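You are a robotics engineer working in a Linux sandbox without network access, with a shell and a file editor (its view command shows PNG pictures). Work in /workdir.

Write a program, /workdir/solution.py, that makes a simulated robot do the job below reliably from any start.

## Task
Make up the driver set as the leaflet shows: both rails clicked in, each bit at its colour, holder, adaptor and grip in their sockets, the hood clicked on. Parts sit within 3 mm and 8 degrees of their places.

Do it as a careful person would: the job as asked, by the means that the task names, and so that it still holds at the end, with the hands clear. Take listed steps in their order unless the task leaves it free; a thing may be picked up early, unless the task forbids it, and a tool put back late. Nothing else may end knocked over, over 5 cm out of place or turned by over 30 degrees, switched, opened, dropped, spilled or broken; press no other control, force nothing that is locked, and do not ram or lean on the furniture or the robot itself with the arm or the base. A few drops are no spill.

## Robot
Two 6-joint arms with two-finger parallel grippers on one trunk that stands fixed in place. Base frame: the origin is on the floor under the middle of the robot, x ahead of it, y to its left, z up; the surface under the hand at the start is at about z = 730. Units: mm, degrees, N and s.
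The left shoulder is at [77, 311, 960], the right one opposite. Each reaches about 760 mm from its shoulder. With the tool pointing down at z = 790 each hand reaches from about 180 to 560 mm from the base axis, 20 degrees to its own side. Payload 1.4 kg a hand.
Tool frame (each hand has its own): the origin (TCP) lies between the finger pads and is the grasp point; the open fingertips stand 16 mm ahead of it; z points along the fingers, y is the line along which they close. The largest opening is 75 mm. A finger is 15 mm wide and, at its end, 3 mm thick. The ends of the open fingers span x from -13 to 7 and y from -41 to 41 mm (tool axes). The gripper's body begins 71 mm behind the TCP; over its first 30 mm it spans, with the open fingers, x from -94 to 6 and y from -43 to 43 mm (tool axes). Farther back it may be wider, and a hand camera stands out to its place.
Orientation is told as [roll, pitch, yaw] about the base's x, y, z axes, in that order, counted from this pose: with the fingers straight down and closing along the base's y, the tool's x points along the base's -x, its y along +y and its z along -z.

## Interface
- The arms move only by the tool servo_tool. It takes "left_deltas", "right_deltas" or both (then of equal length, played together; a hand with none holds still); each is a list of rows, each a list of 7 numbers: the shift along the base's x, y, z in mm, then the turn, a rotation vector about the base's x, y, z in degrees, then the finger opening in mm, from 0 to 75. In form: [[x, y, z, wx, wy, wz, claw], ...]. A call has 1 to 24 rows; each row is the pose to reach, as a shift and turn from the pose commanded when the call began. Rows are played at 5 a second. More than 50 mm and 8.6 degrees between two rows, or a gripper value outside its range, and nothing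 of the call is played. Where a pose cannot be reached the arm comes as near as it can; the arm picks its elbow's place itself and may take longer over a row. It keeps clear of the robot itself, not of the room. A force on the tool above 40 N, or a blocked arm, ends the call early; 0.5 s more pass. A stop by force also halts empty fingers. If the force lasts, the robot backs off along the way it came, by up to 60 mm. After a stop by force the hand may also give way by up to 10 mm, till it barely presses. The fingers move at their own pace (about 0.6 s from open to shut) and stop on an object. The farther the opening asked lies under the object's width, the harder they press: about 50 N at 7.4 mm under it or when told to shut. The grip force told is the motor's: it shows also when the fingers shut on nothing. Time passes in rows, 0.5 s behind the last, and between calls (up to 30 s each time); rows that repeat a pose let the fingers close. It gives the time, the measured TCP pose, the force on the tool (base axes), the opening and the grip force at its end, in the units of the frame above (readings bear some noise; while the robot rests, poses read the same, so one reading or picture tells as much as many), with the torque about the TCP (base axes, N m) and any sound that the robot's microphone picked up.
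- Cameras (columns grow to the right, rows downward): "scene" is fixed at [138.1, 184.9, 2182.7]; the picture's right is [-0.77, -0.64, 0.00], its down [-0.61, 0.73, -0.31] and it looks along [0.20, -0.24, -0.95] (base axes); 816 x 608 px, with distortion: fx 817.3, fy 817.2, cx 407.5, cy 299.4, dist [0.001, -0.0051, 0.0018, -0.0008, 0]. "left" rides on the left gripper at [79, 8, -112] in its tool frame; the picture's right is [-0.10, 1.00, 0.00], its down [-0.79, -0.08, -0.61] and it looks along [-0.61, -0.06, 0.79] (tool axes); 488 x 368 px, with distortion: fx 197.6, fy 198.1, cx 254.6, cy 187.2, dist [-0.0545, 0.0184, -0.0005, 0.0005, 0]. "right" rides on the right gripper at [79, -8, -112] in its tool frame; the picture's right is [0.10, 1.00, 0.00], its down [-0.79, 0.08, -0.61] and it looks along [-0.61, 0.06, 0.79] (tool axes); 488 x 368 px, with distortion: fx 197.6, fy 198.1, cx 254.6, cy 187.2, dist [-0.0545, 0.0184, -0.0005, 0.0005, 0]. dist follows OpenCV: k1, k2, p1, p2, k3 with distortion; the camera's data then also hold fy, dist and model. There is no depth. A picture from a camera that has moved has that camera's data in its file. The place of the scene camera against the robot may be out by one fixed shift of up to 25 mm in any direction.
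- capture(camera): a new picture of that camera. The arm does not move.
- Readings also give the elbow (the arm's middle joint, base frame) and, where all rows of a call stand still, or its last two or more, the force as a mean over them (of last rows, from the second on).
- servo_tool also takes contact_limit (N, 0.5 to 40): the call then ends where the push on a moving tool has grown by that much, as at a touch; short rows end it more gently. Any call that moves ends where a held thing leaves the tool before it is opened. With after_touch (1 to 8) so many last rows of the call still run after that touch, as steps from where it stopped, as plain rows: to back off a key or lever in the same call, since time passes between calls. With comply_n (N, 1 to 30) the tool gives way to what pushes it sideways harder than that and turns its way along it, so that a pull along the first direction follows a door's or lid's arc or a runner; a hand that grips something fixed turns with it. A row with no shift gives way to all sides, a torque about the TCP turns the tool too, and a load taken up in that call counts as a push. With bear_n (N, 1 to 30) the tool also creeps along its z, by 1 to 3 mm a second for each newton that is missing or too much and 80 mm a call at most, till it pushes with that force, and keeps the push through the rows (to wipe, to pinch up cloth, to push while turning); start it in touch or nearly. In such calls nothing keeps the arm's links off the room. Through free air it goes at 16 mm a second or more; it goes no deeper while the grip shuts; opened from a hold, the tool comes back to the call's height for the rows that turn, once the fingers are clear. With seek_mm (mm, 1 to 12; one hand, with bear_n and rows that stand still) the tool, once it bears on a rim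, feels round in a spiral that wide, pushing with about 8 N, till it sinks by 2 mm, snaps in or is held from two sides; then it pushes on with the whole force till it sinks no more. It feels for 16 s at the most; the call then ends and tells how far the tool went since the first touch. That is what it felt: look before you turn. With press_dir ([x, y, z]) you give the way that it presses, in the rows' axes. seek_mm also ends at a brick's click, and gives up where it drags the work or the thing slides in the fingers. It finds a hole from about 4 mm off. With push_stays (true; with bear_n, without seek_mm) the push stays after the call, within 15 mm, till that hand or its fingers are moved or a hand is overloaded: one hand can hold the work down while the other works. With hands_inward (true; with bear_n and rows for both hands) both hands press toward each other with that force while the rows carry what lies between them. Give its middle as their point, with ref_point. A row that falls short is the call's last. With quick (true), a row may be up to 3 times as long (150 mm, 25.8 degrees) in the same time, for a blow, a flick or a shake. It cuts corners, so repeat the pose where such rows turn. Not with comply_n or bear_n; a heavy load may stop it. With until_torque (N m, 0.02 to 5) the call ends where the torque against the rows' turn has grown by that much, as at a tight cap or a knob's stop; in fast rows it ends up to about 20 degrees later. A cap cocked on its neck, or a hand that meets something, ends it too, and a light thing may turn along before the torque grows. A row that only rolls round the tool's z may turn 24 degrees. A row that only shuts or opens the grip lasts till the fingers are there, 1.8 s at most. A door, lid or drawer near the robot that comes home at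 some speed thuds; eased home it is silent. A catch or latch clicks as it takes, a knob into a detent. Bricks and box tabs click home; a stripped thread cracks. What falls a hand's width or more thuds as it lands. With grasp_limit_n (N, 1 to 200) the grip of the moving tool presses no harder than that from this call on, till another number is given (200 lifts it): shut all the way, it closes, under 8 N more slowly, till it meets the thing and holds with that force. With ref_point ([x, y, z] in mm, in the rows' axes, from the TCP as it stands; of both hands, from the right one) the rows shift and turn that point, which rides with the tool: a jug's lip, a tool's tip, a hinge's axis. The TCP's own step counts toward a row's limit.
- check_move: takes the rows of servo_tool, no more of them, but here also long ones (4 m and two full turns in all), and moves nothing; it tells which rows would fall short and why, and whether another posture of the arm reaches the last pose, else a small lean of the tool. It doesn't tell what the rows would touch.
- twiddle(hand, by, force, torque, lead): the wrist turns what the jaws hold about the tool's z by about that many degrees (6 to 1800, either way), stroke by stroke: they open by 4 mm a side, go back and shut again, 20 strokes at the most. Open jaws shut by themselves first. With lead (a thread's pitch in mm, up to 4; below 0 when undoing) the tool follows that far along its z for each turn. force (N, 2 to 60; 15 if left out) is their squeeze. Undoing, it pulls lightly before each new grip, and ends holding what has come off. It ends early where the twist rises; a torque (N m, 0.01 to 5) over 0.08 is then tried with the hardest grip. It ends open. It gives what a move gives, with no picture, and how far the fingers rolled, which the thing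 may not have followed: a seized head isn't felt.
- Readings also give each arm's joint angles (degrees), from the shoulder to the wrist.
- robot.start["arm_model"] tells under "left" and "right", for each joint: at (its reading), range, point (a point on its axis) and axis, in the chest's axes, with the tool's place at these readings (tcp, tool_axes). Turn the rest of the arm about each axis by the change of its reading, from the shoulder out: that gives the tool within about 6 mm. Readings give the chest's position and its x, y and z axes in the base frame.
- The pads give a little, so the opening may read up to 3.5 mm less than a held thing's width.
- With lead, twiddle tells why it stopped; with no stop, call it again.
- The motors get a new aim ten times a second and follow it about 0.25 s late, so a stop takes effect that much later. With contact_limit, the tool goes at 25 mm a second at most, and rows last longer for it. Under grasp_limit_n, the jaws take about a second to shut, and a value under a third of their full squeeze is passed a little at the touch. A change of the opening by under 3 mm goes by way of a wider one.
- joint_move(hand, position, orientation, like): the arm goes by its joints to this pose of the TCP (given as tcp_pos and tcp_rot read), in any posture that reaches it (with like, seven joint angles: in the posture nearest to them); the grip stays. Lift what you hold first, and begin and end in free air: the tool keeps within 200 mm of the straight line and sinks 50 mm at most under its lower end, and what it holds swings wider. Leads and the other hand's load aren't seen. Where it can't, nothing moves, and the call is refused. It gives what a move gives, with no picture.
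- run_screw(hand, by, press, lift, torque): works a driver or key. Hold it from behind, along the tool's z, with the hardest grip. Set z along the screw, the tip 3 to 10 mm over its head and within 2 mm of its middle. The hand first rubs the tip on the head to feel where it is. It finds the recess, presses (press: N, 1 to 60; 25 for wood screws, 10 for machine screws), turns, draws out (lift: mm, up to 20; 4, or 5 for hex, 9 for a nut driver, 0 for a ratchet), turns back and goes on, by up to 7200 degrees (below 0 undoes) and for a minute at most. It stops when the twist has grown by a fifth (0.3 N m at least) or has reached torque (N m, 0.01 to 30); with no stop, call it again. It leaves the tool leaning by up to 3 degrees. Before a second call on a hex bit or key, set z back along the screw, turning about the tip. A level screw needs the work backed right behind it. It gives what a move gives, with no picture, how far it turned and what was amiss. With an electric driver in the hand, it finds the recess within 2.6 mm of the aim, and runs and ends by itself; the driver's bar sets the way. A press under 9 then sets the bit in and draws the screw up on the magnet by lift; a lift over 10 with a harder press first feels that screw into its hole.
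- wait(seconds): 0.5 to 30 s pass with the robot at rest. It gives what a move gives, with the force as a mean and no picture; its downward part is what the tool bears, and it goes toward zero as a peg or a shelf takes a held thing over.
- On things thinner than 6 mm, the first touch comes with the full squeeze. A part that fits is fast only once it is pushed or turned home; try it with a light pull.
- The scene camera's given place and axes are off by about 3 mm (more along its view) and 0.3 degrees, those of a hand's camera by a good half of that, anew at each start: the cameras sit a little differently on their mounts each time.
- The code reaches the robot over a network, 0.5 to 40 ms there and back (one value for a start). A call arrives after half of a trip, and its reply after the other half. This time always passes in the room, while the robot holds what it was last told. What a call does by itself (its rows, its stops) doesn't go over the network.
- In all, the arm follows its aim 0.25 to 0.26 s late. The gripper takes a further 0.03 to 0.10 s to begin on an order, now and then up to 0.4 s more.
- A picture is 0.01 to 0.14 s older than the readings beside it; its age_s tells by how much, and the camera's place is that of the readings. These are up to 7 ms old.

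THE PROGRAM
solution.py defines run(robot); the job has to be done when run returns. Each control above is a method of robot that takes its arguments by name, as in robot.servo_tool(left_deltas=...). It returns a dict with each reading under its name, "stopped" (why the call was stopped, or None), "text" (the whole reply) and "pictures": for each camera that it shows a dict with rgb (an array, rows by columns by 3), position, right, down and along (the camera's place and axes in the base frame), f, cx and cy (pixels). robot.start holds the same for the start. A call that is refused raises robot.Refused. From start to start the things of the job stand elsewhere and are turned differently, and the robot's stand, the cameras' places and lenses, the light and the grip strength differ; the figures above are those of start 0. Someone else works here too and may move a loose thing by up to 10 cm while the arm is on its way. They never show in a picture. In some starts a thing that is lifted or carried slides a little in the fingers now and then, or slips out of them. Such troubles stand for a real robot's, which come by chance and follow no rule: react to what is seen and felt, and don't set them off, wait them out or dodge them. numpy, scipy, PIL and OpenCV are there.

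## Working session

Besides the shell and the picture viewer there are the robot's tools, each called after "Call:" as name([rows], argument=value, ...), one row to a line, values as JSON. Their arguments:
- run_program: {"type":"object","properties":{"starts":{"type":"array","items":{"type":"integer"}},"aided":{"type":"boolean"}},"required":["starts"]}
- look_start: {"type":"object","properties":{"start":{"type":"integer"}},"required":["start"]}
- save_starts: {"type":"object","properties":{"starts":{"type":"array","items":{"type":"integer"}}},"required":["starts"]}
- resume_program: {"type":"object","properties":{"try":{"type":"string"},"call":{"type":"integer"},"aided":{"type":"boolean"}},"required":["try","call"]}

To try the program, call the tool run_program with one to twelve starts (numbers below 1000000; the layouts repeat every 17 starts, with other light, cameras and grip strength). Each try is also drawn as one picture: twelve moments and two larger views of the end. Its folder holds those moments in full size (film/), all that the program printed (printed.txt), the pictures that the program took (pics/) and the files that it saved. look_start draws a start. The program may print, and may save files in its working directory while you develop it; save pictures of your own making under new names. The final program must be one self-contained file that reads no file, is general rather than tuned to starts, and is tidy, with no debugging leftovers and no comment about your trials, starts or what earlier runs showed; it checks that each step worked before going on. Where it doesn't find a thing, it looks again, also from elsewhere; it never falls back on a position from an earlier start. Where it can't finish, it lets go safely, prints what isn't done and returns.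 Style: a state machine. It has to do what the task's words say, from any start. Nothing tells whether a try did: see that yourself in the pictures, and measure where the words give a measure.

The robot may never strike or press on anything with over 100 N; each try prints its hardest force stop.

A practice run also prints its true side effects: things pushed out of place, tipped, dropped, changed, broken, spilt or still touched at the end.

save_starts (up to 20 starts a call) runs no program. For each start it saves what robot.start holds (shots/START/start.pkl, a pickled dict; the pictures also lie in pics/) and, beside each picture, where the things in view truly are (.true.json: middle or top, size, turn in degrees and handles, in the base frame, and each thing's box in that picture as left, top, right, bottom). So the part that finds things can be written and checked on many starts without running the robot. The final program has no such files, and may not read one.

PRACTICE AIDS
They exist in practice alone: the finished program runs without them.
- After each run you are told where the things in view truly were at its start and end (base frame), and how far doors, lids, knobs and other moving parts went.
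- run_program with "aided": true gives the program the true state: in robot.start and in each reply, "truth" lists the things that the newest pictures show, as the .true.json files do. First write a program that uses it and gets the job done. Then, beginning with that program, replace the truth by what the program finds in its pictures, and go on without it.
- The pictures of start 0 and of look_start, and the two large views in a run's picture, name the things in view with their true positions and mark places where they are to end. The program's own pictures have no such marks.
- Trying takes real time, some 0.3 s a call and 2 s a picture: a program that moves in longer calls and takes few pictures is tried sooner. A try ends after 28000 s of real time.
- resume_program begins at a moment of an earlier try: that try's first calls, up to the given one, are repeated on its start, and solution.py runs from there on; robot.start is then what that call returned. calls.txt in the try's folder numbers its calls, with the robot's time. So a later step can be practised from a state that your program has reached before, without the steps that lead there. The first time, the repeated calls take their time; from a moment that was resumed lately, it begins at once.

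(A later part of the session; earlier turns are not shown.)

View /workdir/v/s0.png

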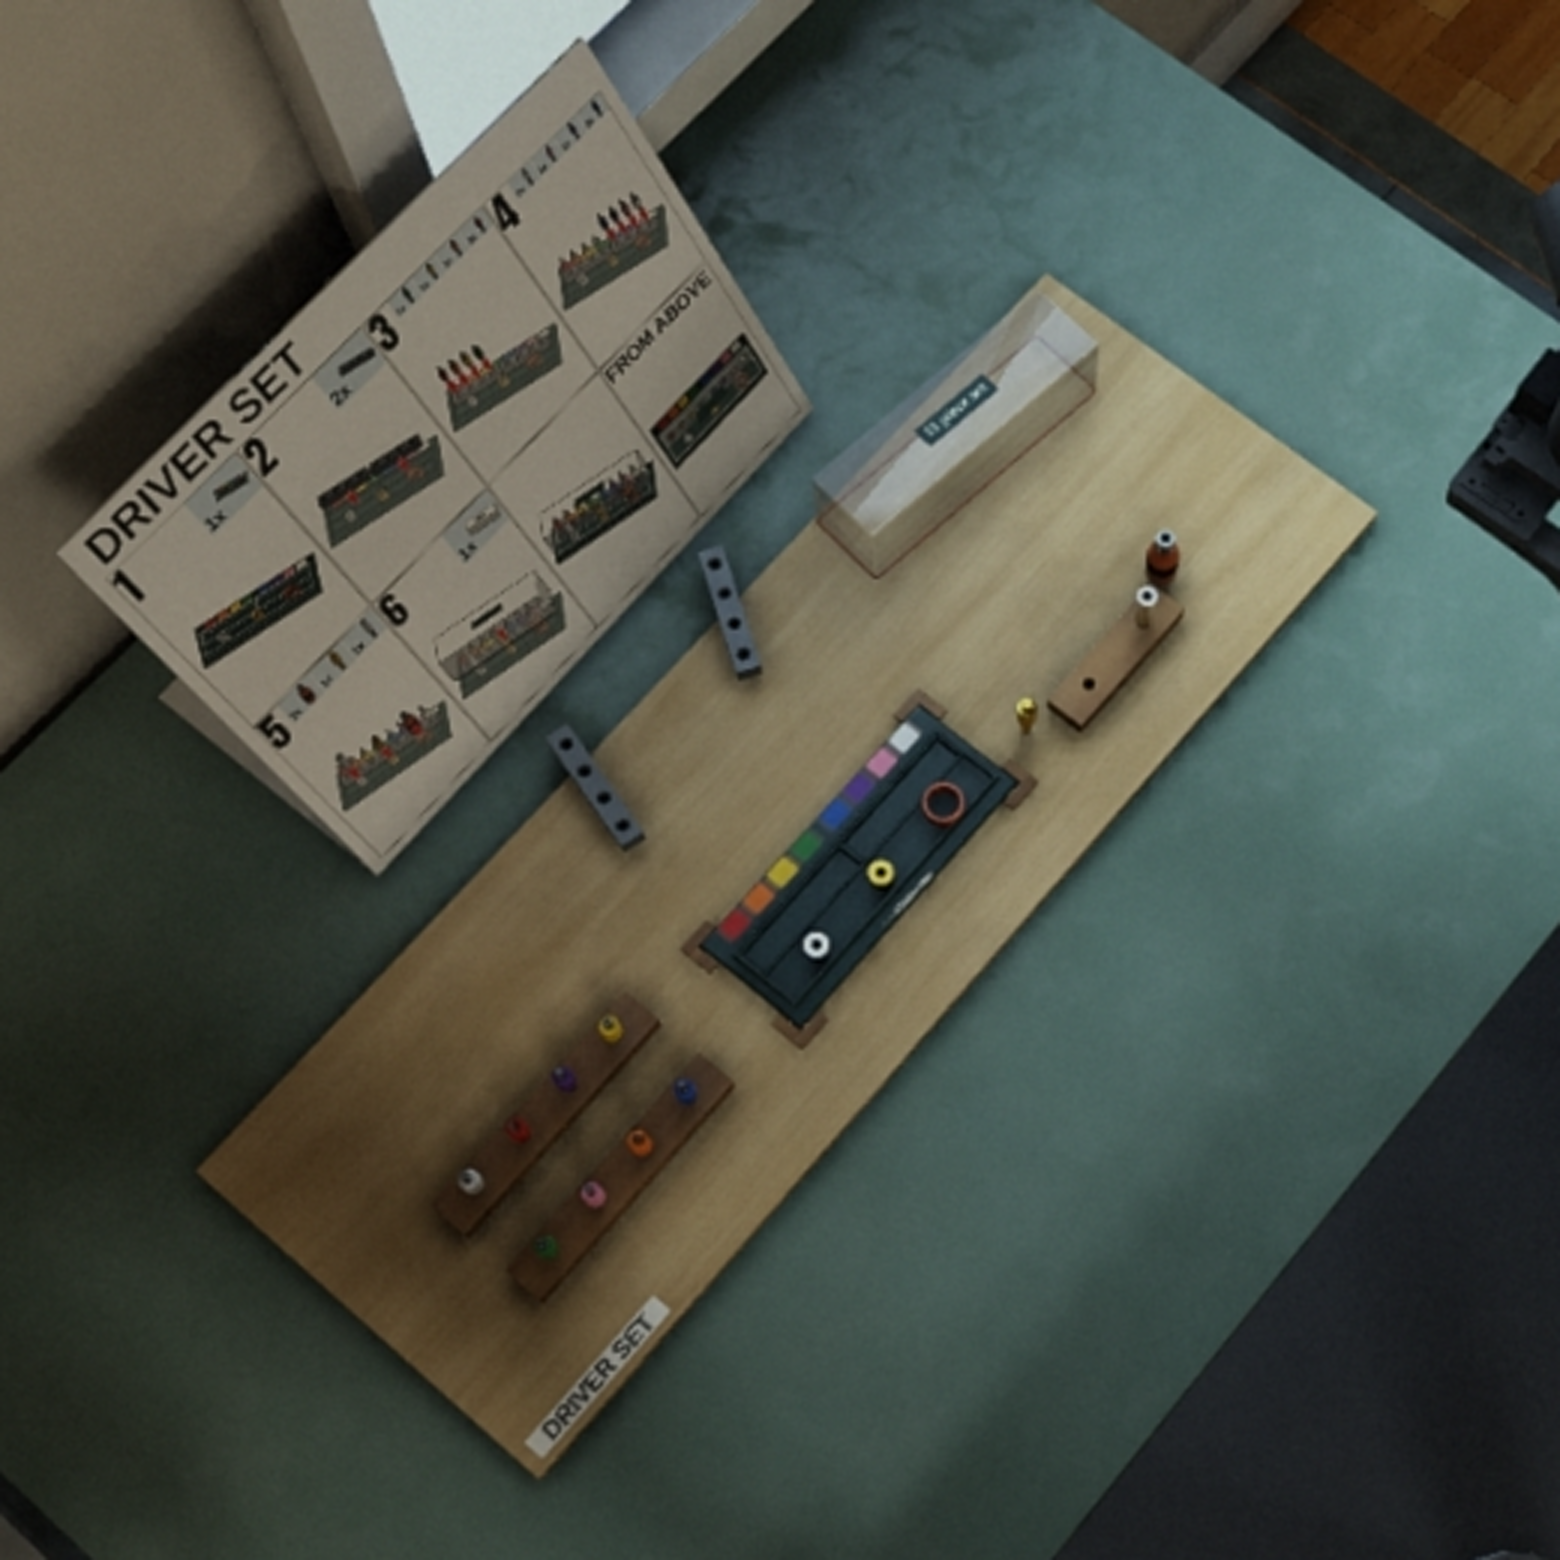

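View /workdir/v/g0.png

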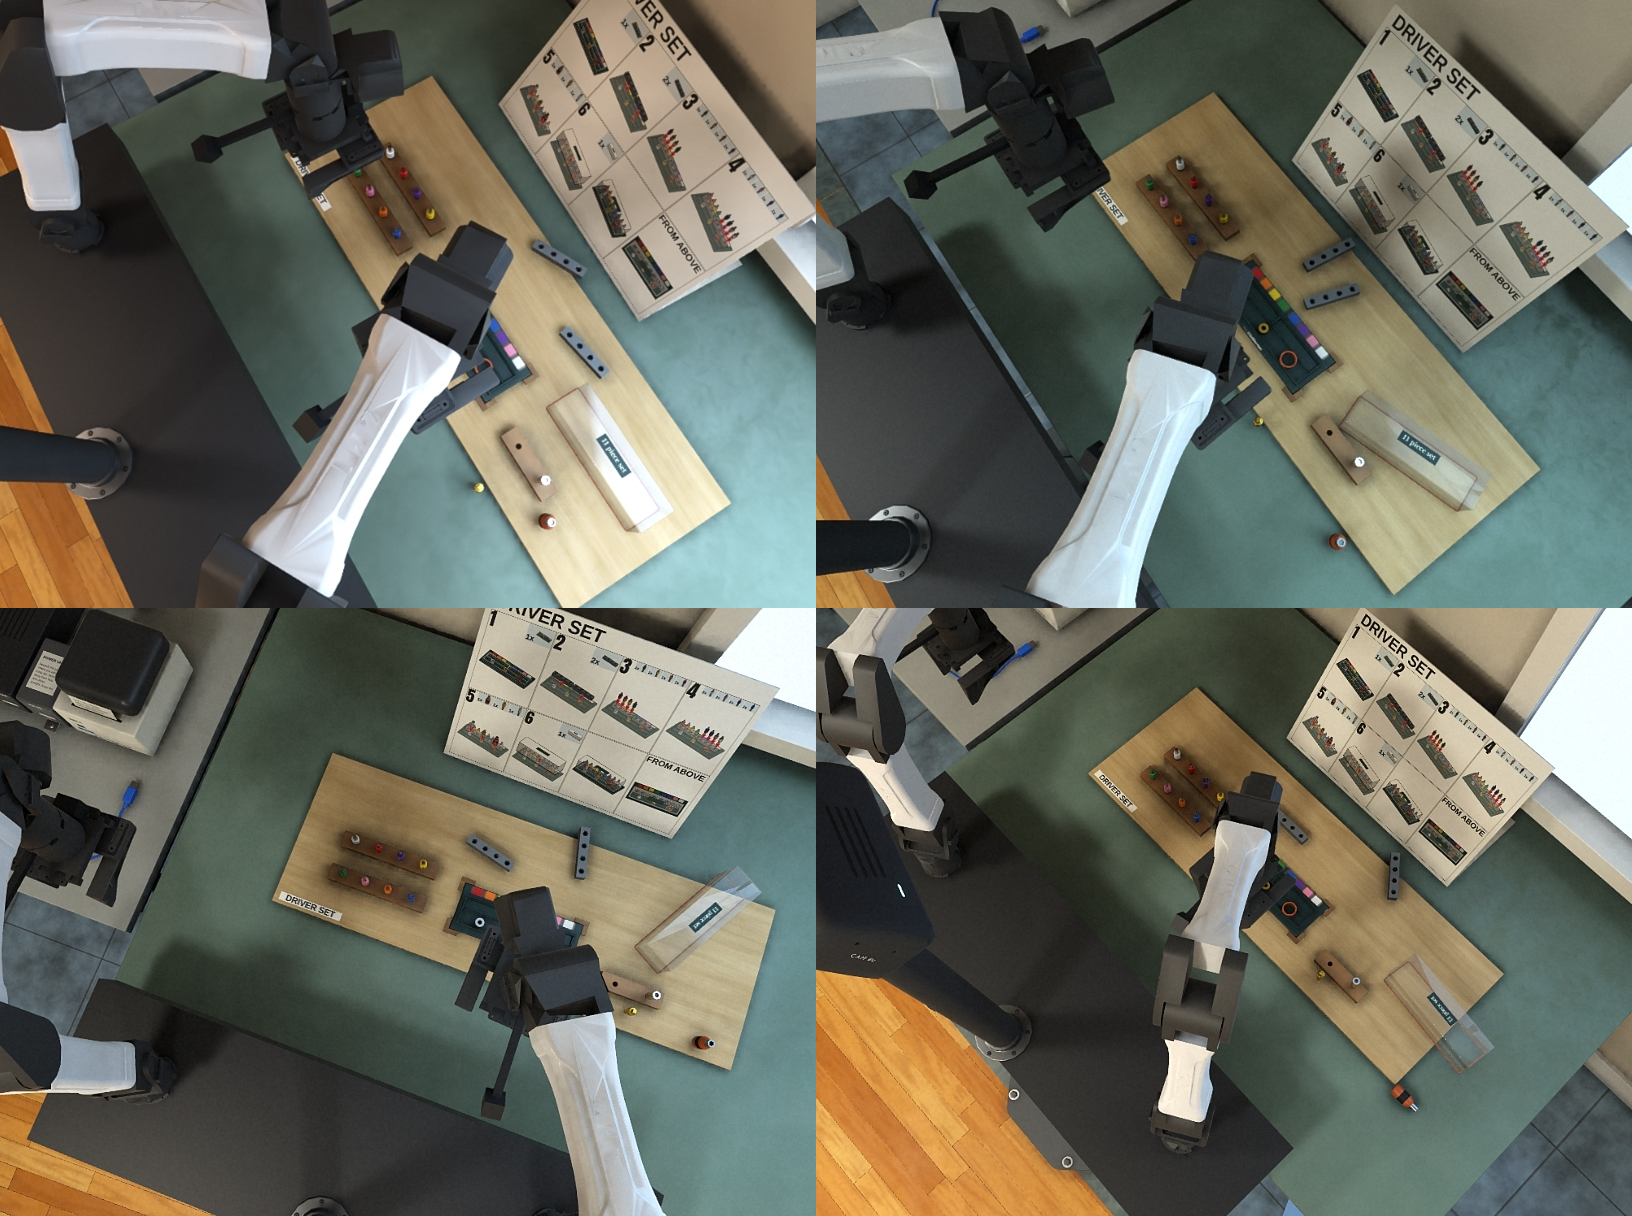

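View /workdir/v/g1.png

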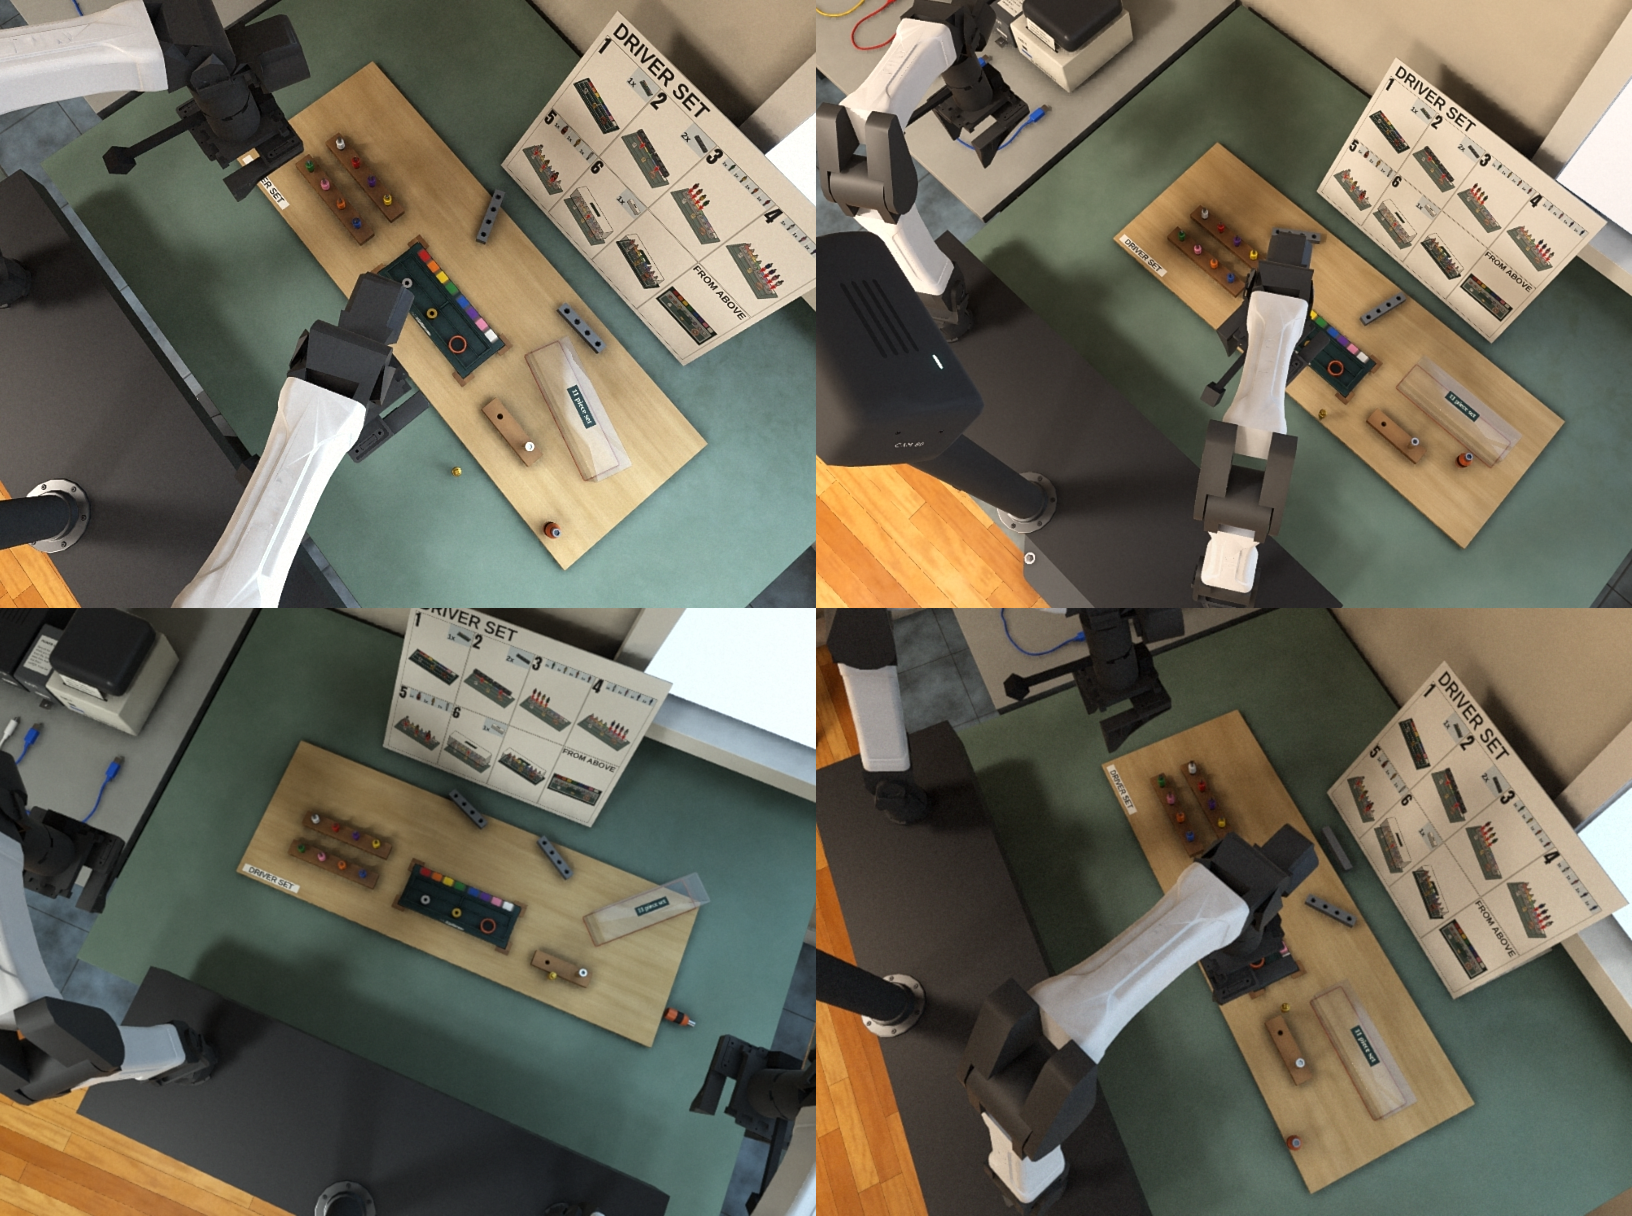

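View /workdir/v/g2.png

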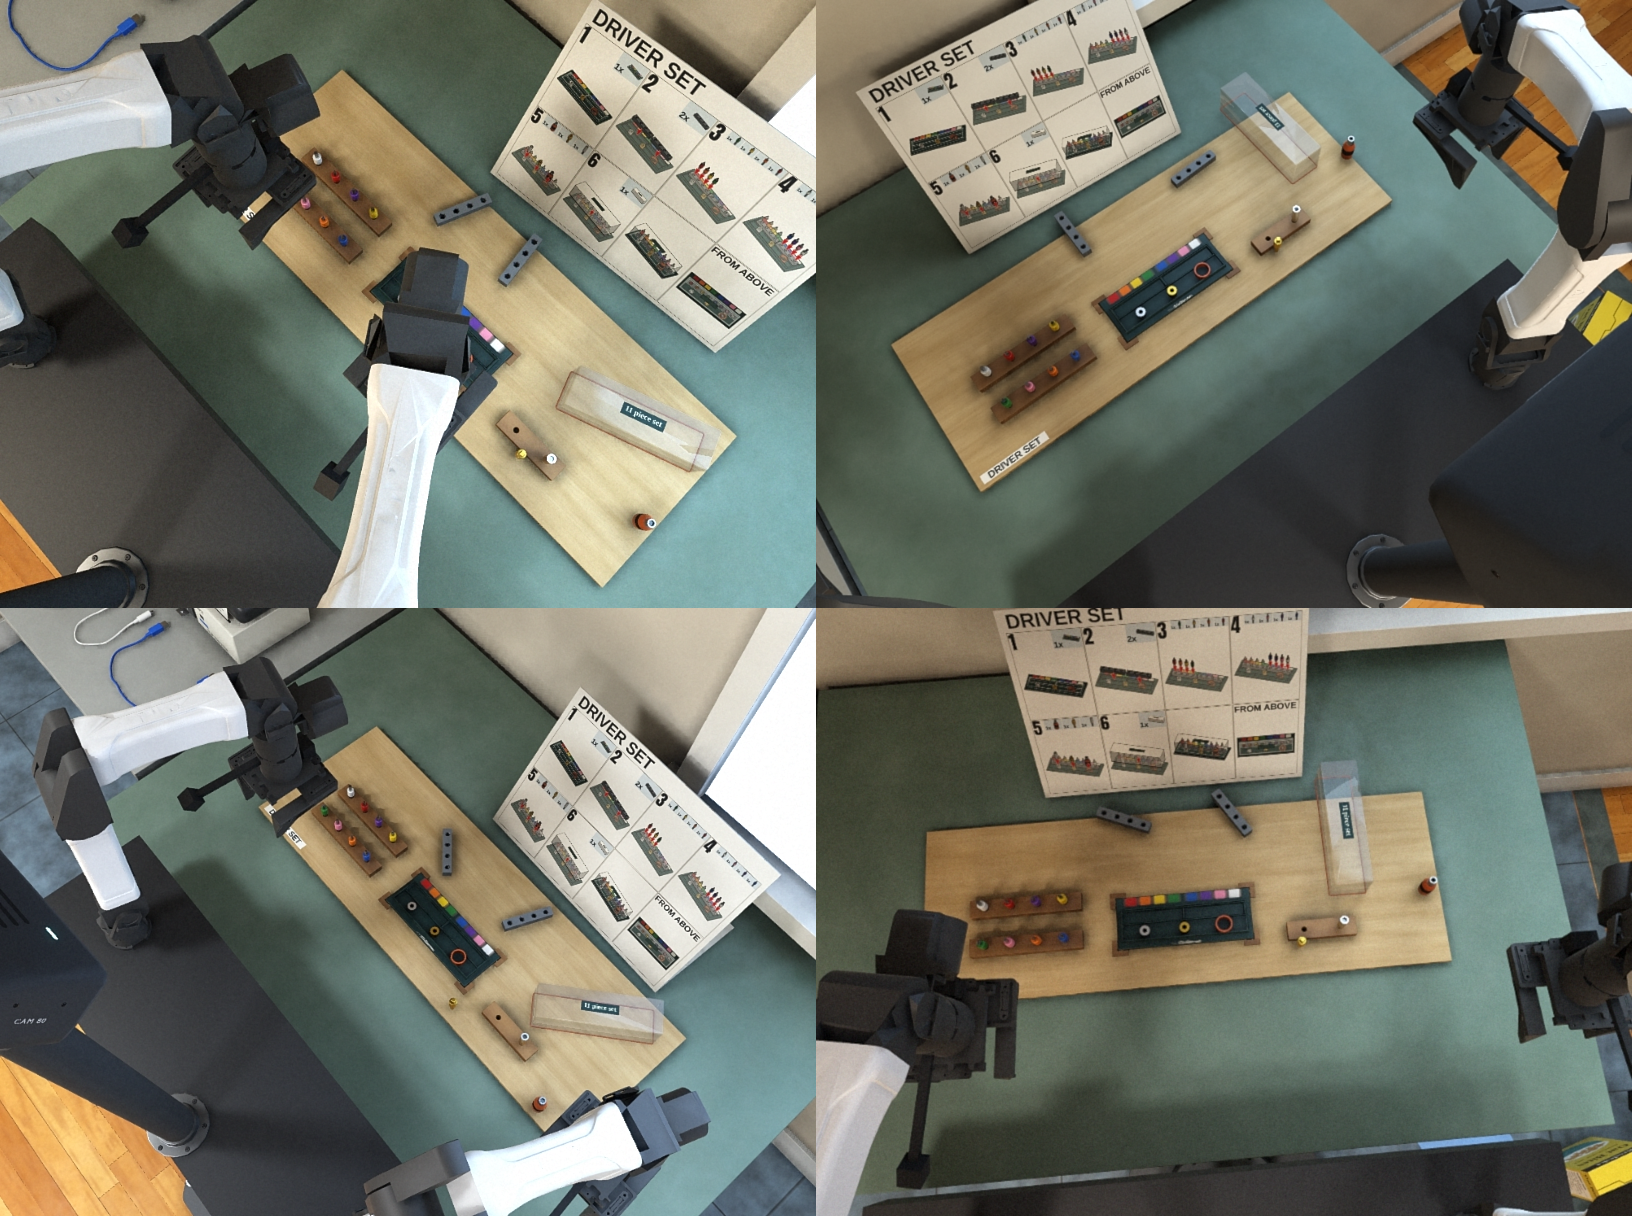

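View /workdir/v/g3.png

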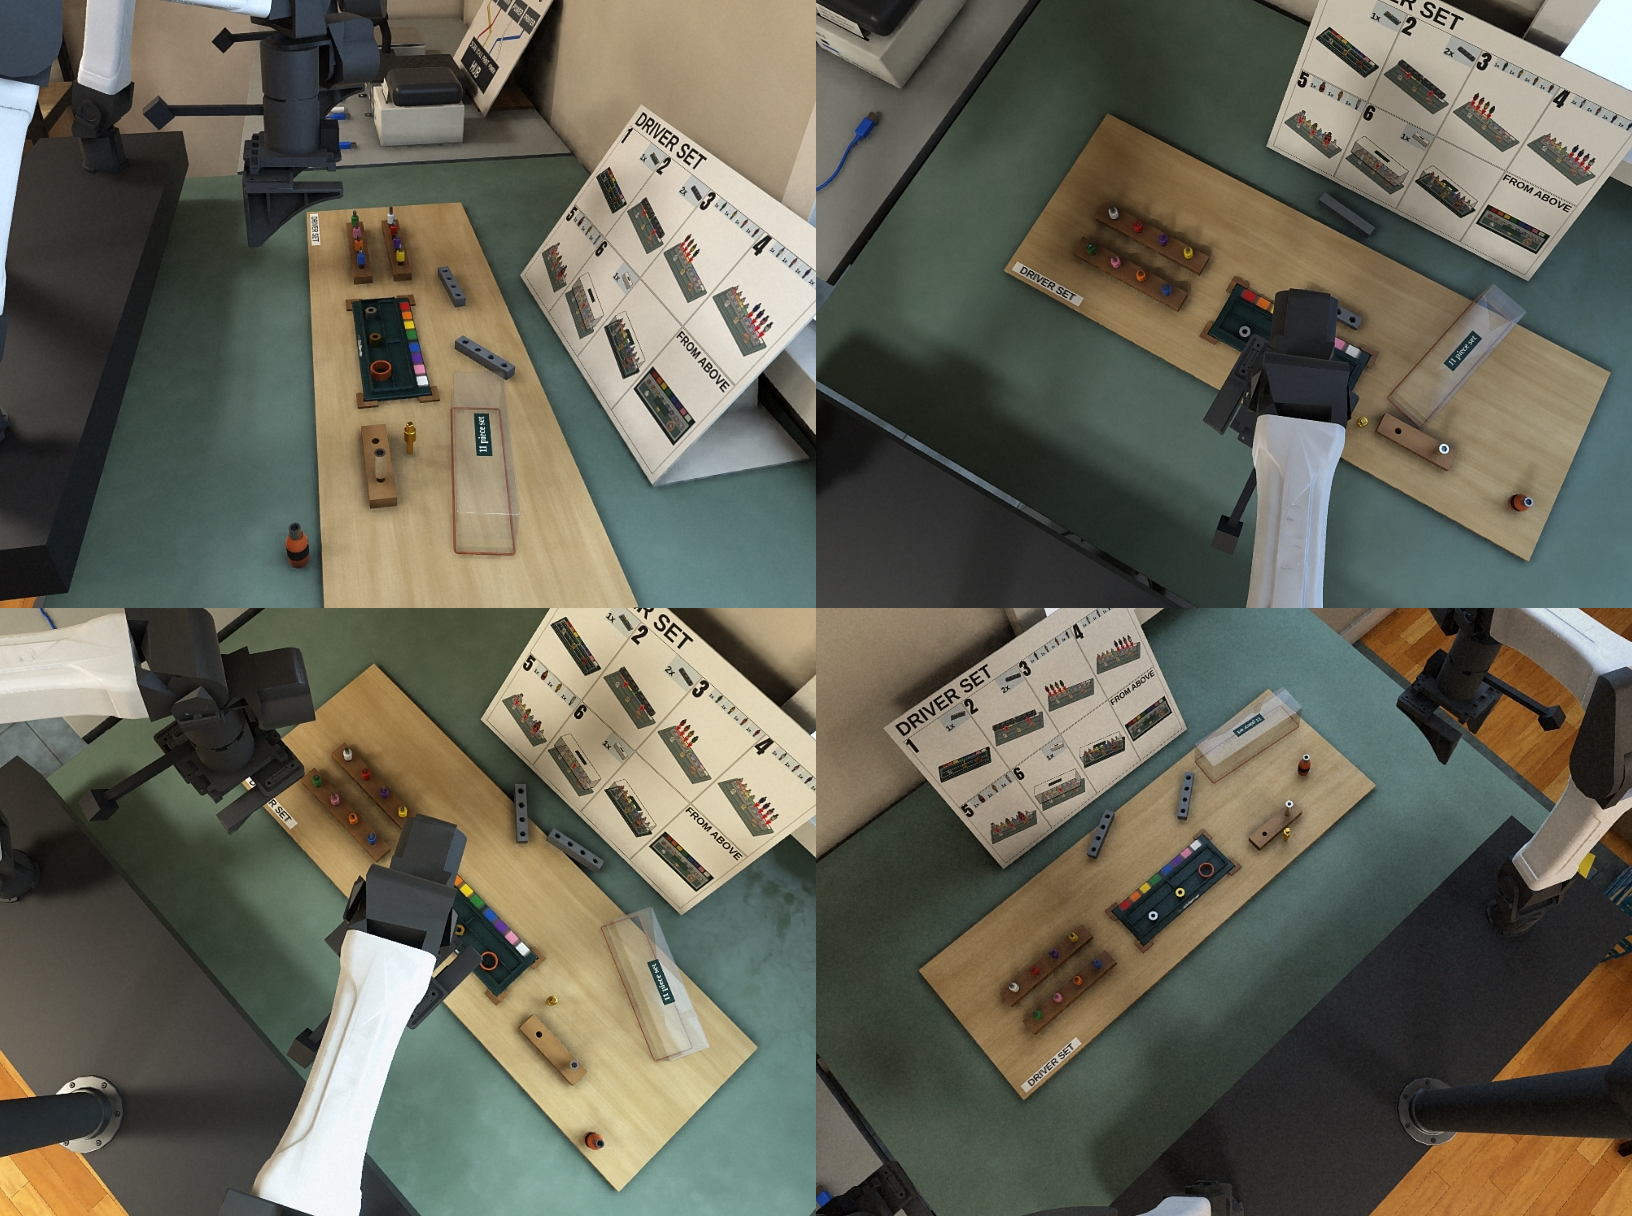

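```bash
cd /workdir; python3 -c "
import json
for i in range(17):
    th={}
    for c in ['scene','left','right']:
        for t in json.load(open(f'shots/{i}/pics/000_{c}.true.json'))['things']:
            th[(t['name'],tuple(t['centre']))]=t
    print('---',i)
    for k,t in th.items():
        n=t['name']
        if any(w in n for w in ['rail','grip','adaptor','hood','holder','green collar','yellow collar']) or not any(w in n for w in ['collar','plug','printer']):
            print('  ',n[:12].ljust(12),t['centre'],t['size'],t['yaw'],t['tilt'],t['foot_top_z'],{k:v for k,v in t.items() if k not in ('name','centre','size','yaw','tilt','foot_top_z','box')} or '')
"
```

```text
--- 0
   yellow colla [560.0, 50.0, 765.0] [12.0, 12.0, 50.0] -90.0 0 [740.0, 790.0] 
   green collar [500.0, 170.0, 765.0] [12.0, 12.0, 50.0] -90.0 0 [740.0, 790.0] 
   silver bit h [485.0, -365.0, 767.0] [12.0, 12.0, 54.0] -90.0 0 [740.0, 794.0] 
   gold socket  [499.0, -265.0, 762.0] [13.0, 13.0, 45.0] 141.0 0 [740.0, 785.0] 
   stubby grip  [502.0, -405.0, 765.0] [20.0, 20.0, 50.0] -43.0 0 [740.0, 790.0] 
   bit rail     [679.0, -61.0, 747.0] [88.0, 16.0, 14.0] 165.0 0 [740.0, 754.0] 
   bit rail     [694.0, -204.0, 747.0] [88.0, 16.0, 14.0] 148.0 0 [740.0, 754.0] 
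   clear hood   [657.0, -386.0, 770.0] [200.0, 58.0, 60.0] -97.0 0 [740.0, 800.0] 
--- 1
   yellow colla [510.0, 100.0, 765.0] [12.0, 12.0, 50.0] -90.0 0 [740.0, 790.0] 
   green collar [450.0, 220.0, 765.0] [12.0, 12.0, 50.0] -90.0 0 [740.0, 790.0] 
   silver bit h [435.0, -315.0, 767.0] [12.0, 12.0, 54.0] -90.0 0 [740.0, 794.0] 
   gold socket  [356.0, -278.0, 752.0] [13.0, 13.0, 45.0] -84.0 0 [730.0, 775.0] 
   stubby grip  [412.0, -364.0, 765.0] [20.0, 20.0, 50.0] 132.0 0 [740.0, 790.0] 
   bit rail     [645.0, -58.0, 747.0] [88.0, 16.0, 14.0] 115.0 0 [740.0, 754.0] 
   bit rail     [594.0, -197.0, 747.0] [88.0, 16.0, 14.0] 99.0 0 [740.0, 754.0] 
   clear hood   [530.0, -335.0, 770.0] [200.0, 58.0, 60.0] -90.0 0 [740.0, 800.0] 
   driver case  [470.0, -80.0, 749.0] [208.0, 82.0, 19.0] -90.0 0 [740.0, 759.0] 
   driver set b [510.0, -80.0, 742.0] [800.0, 280.0, 24.0] -90.0 0 [730.0, 754.0] 
--- 2
   yellow colla [560.0, 150.0, 765.0] [12.0, 12.0, 50.0] -90.0 0 [740.0, 790.0] 
   green collar [500.0, 270.0, 765.0] [12.0, 12.0, 50.0] -90.0 0 [740.0, 790.0] 
   silver bit h [485.0, -265.0, 767.0] [12.0, 12.0, 54.0] -90.0 0 [740.0, 794.0] 
   gold socket  [411.0, -137.0, 752.0] [13.0, 13.0, 45.0] 133.0 0 [730.0, 775.0] 
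   stubby grip  [401.0, -331.0, 755.0] [20.0, 20.0, 50.0] -176.0 0 [730.0, 780.0] 
   bit rail     [663.0, 7.0, 747.0] [88.0, 16.0, 14.0] -8.0 0 [740.0, 754.0] 
   bit rail     [622.0, -50.0, 747.0] [88.0, 16.0, 14.0] -19.0 0 [740.0, 754.0] 
   clear hood   [561.0, -298.0, 770.0] [200.0, 58.0, 60.0] -73.0 0 [740.0, 800.0] 
   driver case  [520.0, -30.0, 749.0] [208.0, 82.0, 19.0] -90.0 0 [740.0, 759.0] 
   driver set b [560.0, -30.0, 742.0] [800.0, 280.0, 24.0] -90.0 0 [730.0, 754.0] 
--- 3
   yellow colla [510.0, 50.0, 765.0] [12.0, 12.0, 50.0] -90.0 0 [740.0, 790.0] 
   green collar [450.0, 170.0, 765.0] [12.0, 12.0, 50.0] -90.0 0 [740.0, 790.0] 
   silver bit h [435.0, -365.0, 767.0] [12.0, 12.0, 54.0] -90.0 0 [740.0, 794.0] 
   gold socket  [400.0, -343.0, 762.0] [13.0, 13.0, 45.0] 88.0 0 [740.0, 785.0] 
   stubby grip  [394.0, -467.0, 765.0] [20.0, 20.0, 50.0] 48.0 0 [740.0, 790.0] 
   bit rail     [573.0, -48.0, 747.0] [88.0, 16.0, 14.0] -105.0 0 [740.0, 754.0] 
   bit rail     [627.0, -194.0, 747.0] [88.0, 16.0, 14.0] -168.0 0 [740.0, 754.0] 
   clear hood   [578.0, -400.0, 770.0] [200.0, 58.0, 60.0] 150.0 0 [740.0, 800.0] 
   driver case  [470.0, -130.0, 749.0] [208.0, 82.0, 19.0] -90.0 0 [740.0, 759.0] 
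   driver set b [510.0, -130.0, 742.0] [800.0, 280.0, 24.0] -90.0 0 [730.0, 754.0] 
--- 4
   yellow colla [510.0, 100.0, 765.0] [12.0, 12.0, 50.0] -90.0 0 [740.0, 790.0] 
   green collar [450.0, 220.0, 765.0] [12.0, 12.0, 50.0] -90.0 0 [740.0, 790.0] 
   silver bit h [435.0, -315.0, 767.0] [12.0, 12.0, 54.0] -90.0 0 [740.0, 794.0] 
   gold socket  [405.0, -264.0, 762.0] [13.0, 13.0, 45.0] -170.0 0 [740.0, 785.0] 
   stubby grip  [365.0, -507.0, 740.0] [20.0, 20.0, 50.0] 1.0 90 [726.0, 754.0] 
   bit rail     [570.0, -20.0, 747.0] [88.0, 16.0, 14.0] -90.0 0 [740.0, 754.0] 
   bit rail     [639.0, -223.0, 747.0] [88.0, 16.0, 14.0] 40.0 0 [740.0, 754.0] 
   clear hood   [503.0, -445.0, 770.0] [200.0, 58.0, 60.0] 83.0 0 [740.0, 800.0] 
   driver case  [470.0, -80.0, 749.0] [208.0, 82.0, 19.0] -90.0 0 [740.0, 759.0] 
   driver set b [510.0, -80.0, 742.0] [800.0, 280.0, 24.0] -90.0 0 [730.0, 754.0] 
--- 5
   yellow colla [560.0, 100.0, 765.0] [12.0, 12.0, 50.0] -90.0 0 [740.0, 790.0] 
   green collar [500.0, 220.0, 765.0] [12.0, 12.0, 50.0] -90.0 0 [740.0, 790.0] 
   silver bit h [485.0, -315.0, 767.0] [12.0, 12.0, 54.0] -90.0 0 [740.0, 794.0] 
   gold socket  [386.0, -280.0, 752.0] [13.0, 13.0, 45.0] 68.0 0 [730.0, 775.0] 
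   stubby grip  [440.0, -424.0, 765.0] [20.0, 20.0, 50.0] -9.0 0 [740.0, 790.0] 
   bit rail     [674.0, -15.0, 747.0] [88.0, 16.0, 14.0] 30.0 0 [740.0, 754.0] 
   bit rail     [667.0, -236.0, 747.0] [88.0, 16.0, 14.0] -88.0 0 [740.0, 754.0] 
   clear hood   [576.0, -318.0, 770.0] [200.0, 58.0, 60.0] -105.0 0 [740.0, 800.0] 
   driver case  [520.0, -80.0, 749.0] [208.0, 82.0, 19.0] -90.0 0 [740.0, 759.0] 
   driver set b [560.0, -80.0, 742.0] [800.0, 280.0, 24.0] -90.0 0 [730.0, 754.0] 
--- 6
   yellow colla [510.0, 50.0, 765.0] [12.0, 12.0, 50.0] -90.0 0 [740.0, 790.0] 
   green collar [450.0, 170.0, 765.0] [12.0, 12.0, 50.0] -90.0 0 [740.0, 790.0] 
   silver bit h [435.0, -365.0, 767.0] [12.0, 12.0, 54.0] -90.0 0 [740.0, 794.0] 
   gold socket  [375.0, -226.0, 762.0] [13.0, 13.0, 45.0] -145.0 0 [740.0, 785.0] 
   stubby grip  [476.0, -443.0, 765.0] [20.0, 20.0, 50.0] 98.0 0 [740.0, 790.0] 
   bit rail     [599.0, 26.0, 747.0] [88.0, 16.0, 14.0] 125.0 0 [740.0, 754.0] 
   bit rail     [596.0, -180.0, 747.0] [88.0, 16.0, 14.0] 165.0 0 [740.0, 754.0] 
   clear hood   [530.0, -385.0, 770.0] [200.0, 58.0, 60.0] -90.0 0 [740.0, 800.0] 
   driver case  [470.0, -130.0, 749.0] [208.0, 82.0, 19.0] -90.0 0 [740.0, 759.0] 
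   driver set b [510.0, -130.0, 742.0] [800.0, 280.0, 24.0] -90.0 0 [730.0, 754.0] 
--- 7
   yellow colla [510.0, 200.0, 765.0] [12.0, 12.0, 50.0] -90.0 0 [740.0, 790.0] 
   green collar [450.0, 320.0, 765.0] [12.0, 12.0, 50.0] -90.0 0 [740.0, 790.0] 
   silver bit h [435.0, -215.0, 767.0] [12.0, 12.0, 54.0] -90.0 0 [740.0, 794.0] 
   gold socket  [413.0, -173.0, 762.0] [13.0, 13.0, 45.0] -117.0 0 [740.0, 785.0] 
   stubby grip  [437.0, -410.0, 740.0] [20.0, 20.0, 50.0] -2.0 90 [728.0, 752.0] 
   bit rail     [644.0, 75.0, 747.0] [88.0, 16.0, 14.0] 66.0 0 [740.0, 754.0] 
   bit rail     [620.0, -106.0, 747.0] [88.0, 16.0, 14.0] 58.0 0 [740.0, 754.0] 
   clear hood   [587.0, -283.0, 770.0] [200.0, 58.0, 60.0] -46.0 0 [740.0, 800.0] 
--- 8
   yellow colla [510.0, 100.0, 765.0] [12.0, 12.0, 50.0] -90.0 0 [740.0, 790.0] 
   green collar [450.0, 220.0, 765.0] [12.0, 12.0, 50.0] -90.0 0 [740.0, 790.0] 
   silver bit h [435.0, -315.0, 767.0] [12.0, 12.0, 54.0] -90.0 0 [740.0, 794.0] 
   gold socket  [457.0, -231.0, 762.0] [13.0, 13.0, 45.0] -36.0 0 [740.0, 785.0] 
   stubby grip  [379.0, -408.0, 765.0] [20.0, 20.0, 50.0] 50.0 0 [740.0, 790.0] 
   bit rail     [673.0, -21.0, 738.0] [88.0, 16.0, 14.0] -92.0 90 [730.0, 746.0] 
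   bit rail     [605.0, -118.0, 747.0] [88.0, 16.0, 14.0] -56.0 0 [740.0, 754.0] 
   clear hood   [530.0, -335.0, 770.0] [200.0, 58.0, 60.0] -90.0 0 [740.0, 800.0] 
   driver case  [470.0, -80.0, 749.0] [208.0, 82.0, 19.0] -90.0 0 [740.0, 759.0] 
   driver set b [510.0, -80.0, 742.0] [800.0, 280.0, 24.0] -90.0 0 [730.0, 754.0] 
--- 9
   yellow colla [510.0, 150.0, 765.0] [12.0, 12.0, 50.0] -90.0 0 [740.0, 790.0] 
   green collar [450.0, 270.0, 765.0] [12.0, 12.0, 50.0] -90.0 0 [740.0, 790.0] 
   silver bit h [435.0, -265.0, 767.0] [12.0, 12.0, 54.0] -90.0 0 [740.0, 794.0] 
   gold socket  [414.0, -235.0, 762.0] [13.0, 13.0, 45.0] 89.0 0 [740.0, 785.0] 
   stubby grip  [468.0, -409.0, 765.0] [20.0, 20.0, 50.0] -9.0 0 [740.0, 790.0] 
   bit rail     [614.0, 68.0, 747.0] [88.0, 16.0, 14.0] 159.0 0 [740.0, 754.0] 
   bit rail     [618.0, -46.0, 747.0] [88.0, 16.0, 14.0] 7.0 0 [740.0, 754.0] 
   clear hood   [559.0, -312.0, 770.0] [200.0, 58.0, 60.0] -70.0 0 [740.0, 800.0] 
   driver case  [470.0, -30.0, 749.0] [208.0, 82.0, 19.0] -90.0 0 [740.0, 759.0] 
   driver set b [510.0, -30.0, 742.0] [800.0, 280.0, 24.0] -90.0 0 [730.0, 754.0] 
--- 10
   yellow colla [510.0, 150.0, 765.0] [12.0, 12.0, 50.0] -90.0 0 [740.0, 790.0] 
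   green collar [450.0, 270.0, 765.0] [12.0, 12.0, 50.0] -90.0 0 [740.0, 790.0] 
   silver bit h [435.0, -265.0, 767.0] [12.0, 12.0, 54.0] -90.0 0 [740.0, 794.0] 
   gold socket  [414.0, -212.0, 762.0] [13.0, 13.0, 45.0] 146.0 0 [740.0, 785.0] 
   stubby grip  [485.0, -425.0, 765.0] [20.0, 20.0, 50.0] 3.0 0 [740.0, 790.0] 
   bit rail     [638.0, 40.0, 747.0] [88.0, 16.0, 14.0] 0.0 0 [740.0, 754.0] 
   bit rail     [619.0, -193.0, 747.0] [88.0, 16.0, 14.0] 94.0 0 [740.0, 754.0] 
   clear hood   [596.0, -338.0, 770.0] [200.0, 58.0, 60.0] 2.0 0 [740.0, 800.0] 
--- 11
   yellow colla [510.0, 200.0, 765.0] [12.0, 12.0, 50.0] -90.0 0 [740.0, 790.0] 
   green collar [450.0, 320.0, 765.0] [12.0, 12.0, 50.0] -90.0 0 [740.0, 790.0] 
   silver bit h [435.0, -215.0, 767.0] [12.0, 12.0, 54.0] -90.0 0 [740.0, 794.0] 
   gold socket  [391.0, -97.0, 762.0] [13.0, 13.0, 45.0] 104.0 0 [740.0, 785.0] 
   stubby grip  [389.0, -304.0, 765.0] [20.0, 20.0, 50.0] -168.0 0 [740.0, 790.0] 
   bit rail     [572.0, 124.0, 747.0] [88.0, 16.0, 14.0] -131.0 0 [740.0, 754.0] 
   bit rail     [593.0, -62.0, 747.0] [88.0, 16.0, 14.0] -22.0 0 [740.0, 754.0] 
   clear hood   [556.0, -258.0, 770.0] [200.0, 58.0, 60.0] -48.0 0 [740.0, 800.0] 
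   driver case  [470.0, 20.0, 749.0] [208.0, 82.0, 19.0] -90.0 0 [740.0, 759.0] 
   driver set b [510.0, 20.0, 742.0] [800.0, 280.0, 24.0] -90.0 0 [730.0, 754.0] 
--- 12
   yellow colla [560.0, 200.0, 765.0] [12.0, 12.0, 50.0] -90.0 0 [740.0, 790.0] 
   green collar [500.0, 320.0, 765.0] [12.0, 12.0, 50.0] -90.0 0 [740.0, 790.0] 
   silver bit h [485.0, -215.0, 767.0] [12.0, 12.0, 54.0] -90.0 0 [740.0, 794.0] 
   gold socket  [463.0, -152.0, 762.0] [13.0, 13.0, 45.0] 39.0 0 [740.0, 785.0] 
   stubby grip  [535.0, -356.0, 765.0] [20.0, 20.0, 50.0] -14.0 0 [740.0, 790.0] 
   bit rail     [689.0, 104.0, 747.0] [88.0, 16.0, 14.0] -113.0 0 [740.0, 754.0] 
   bit rail     [686.0, -68.0, 747.0] [88.0, 16.0, 14.0] 32.0 0 [740.0, 754.0] 
   clear hood   [637.0, -237.0, 770.0] [200.0, 58.0, 60.0] 179.0 0 [740.0, 800.0] 
   driver case  [520.0, 20.0, 749.0] [208.0, 82.0, 19.0] -90.0 0 [740.0, 759.0] 
   driver set b [560.0, 20.0, 742.0] [800.0, 280.0, 24.0] -90.0 0 [730.0, 754.0] 
--- 13
   yellow colla [510.0, 100.0, 765.0] [12.0, 12.0, 50.0] -90.0 0 [740.0, 790.0] 
   green collar [450.0, 220.0, 765.0] [12.0, 12.0, 50.0] -90.0 0 [740.0, 790.0] 
   silver bit h [435.0, -315.0, 767.0] [12.0, 12.0, 54.0] -90.0 0 [740.0, 794.0] 
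   gold socket  [472.0, -270.0, 762.0] [13.0, 13.0, 45.0] 19.0 0 [740.0, 785.0] 
   stubby grip  [348.0, -383.0, 755.0] [20.0, 20.0, 50.0] 115.0 0 [730.0, 780.0] 
   bit rail     [578.0, 41.0, 747.0] [88.0, 16.0, 14.0] -84.0 0 [740.0, 754.0] 
   bit rail     [589.0, -127.0, 747.0] [88.0, 16.0, 14.0] -54.0 0 [740.0, 754.0] 
   clear hood   [542.0, -310.0, 770.0] [200.0, 58.0, 60.0] 80.0 0 [740.0, 800.0] 
   driver case  [470.0, -80.0, 749.0] [208.0, 82.0, 19.0] -90.0 0 [740.0, 759.0] 
   driver set b [510.0, -80.0, 742.0] [800.0, 280.0, 24.0] -90.0 0 [730.0, 754.0] 
--- 14
   yellow colla [560.0, 50.0, 765.0] [12.0, 12.0, 50.0] -90.0 0 [740.0, 790.0] 
   green collar [500.0, 170.0, 765.0] [12.0, 12.0, 50.0] -90.0 0 [740.0, 790.0] 
   silver bit h [485.0, -365.0, 767.0] [12.0, 12.0, 54.0] -90.0 0 [740.0, 794.0] 
   gold socket  [469.0, -262.0, 762.0] [13.0, 13.0, 45.0] -38.0 0 [740.0, 785.0] 
   stubby grip  [478.0, -485.0, 765.0] [20.0, 20.0, 50.0] -172.0 0 [740.0, 790.0] 
   bit rail     [728.0, -113.0, 738.0] [88.0, 16.0, 14.0] -99.0 90 [730.0, 746.0] 
   bit rail     [591.0, -157.0, 747.0] [88.0, 16.0, 14.0] -91.0 0 [740.0, 754.0] 
   clear hood   [609.0, -332.0, 770.0] [200.0, 58.0, 60.0] -14.0 0 [740.0, 800.0] 
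   driver case  [520.0, -130.0, 749.0] [208.0, 82.0, 19.0] -90.0 0 [740.0, 759.0] 
--- 15
   yellow colla [510.0, 50.0, 765.0] [12.0, 12.0, 50.0] -90.0 0 [740.0, 790.0] 
   green collar [450.0, 170.0, 765.0] [12.0, 12.0, 50.0] -90.0 0 [740.0, 790.0] 
   silver bit h [435.0, -365.0, 767.0] [12.0, 12.0, 54.0] -90.0 0 [740.0, 794.0] 
   gold socket  [477.0, -288.0, 762.0] [13.0, 13.0, 45.0] -147.0 0 [740.0, 785.0] 
   stubby grip  [390.0, -457.0, 765.0] [20.0, 20.0, 50.0] 102.0 0 [740.0, 790.0] 
   bit rail     [643.0, -64.0, 747.0] [88.0, 16.0, 14.0] -132.0 0 [740.0, 754.0] 
   bit rail     [663.0, -157.0, 743.0] [88.0, 16.0, 14.0] 104.0 19 [730.0, 756.0] 
   clear hood   [596.0, -366.0, 770.0] [200.0, 58.0, 60.0] 66.0 0 [740.0, 800.0] 
   driver case  [470.0, -130.0, 749.0] [208.0, 82.0, 19.0] -90.0 0 [740.0, 759.0] 
   driver set b [510.0, -130.0, 742.0] [800.0, 280.0, 24.0] -90.0 0 [730.0, 754.0] 
--- 16
   yellow colla [510.0, 200.0, 765.0] [12.0, 12.0, 50.0] -90.0 0 [740.0, 790.0] 
   green collar [450.0, 320.0, 765.0] [12.0, 12.0, 50.0] -90.0 0 [740.0, 790.0] 
   silver bit h [435.0, -215.0, 767.0] [12.0, 12.0, 54.0] -90.0 0 [740.0, 794.0] 
   gold socket  [405.0, -183.0, 762.0] [13.0, 13.0, 45.0] 144.0 0 [740.0, 785.0] 
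   stubby grip  [480.0, -302.0, 765.0] [20.0, 20.0, 50.0] -69.0 0 [740.0, 790.0] 
   bit rail     [630.0, 47.0, 747.0] [88.0, 16.0, 14.0] -61.0 0 [740.0, 754.0] 
   bit rail     [585.0, -111.0, 747.0] [88.0, 16.0, 14.0] 129.0 0 [740.0, 754.0] 
   clear hood   [590.0, -268.0, 770.0] [200.0, 58.0, 60.0] 84.0 0 [740.0, 800.0] 
```

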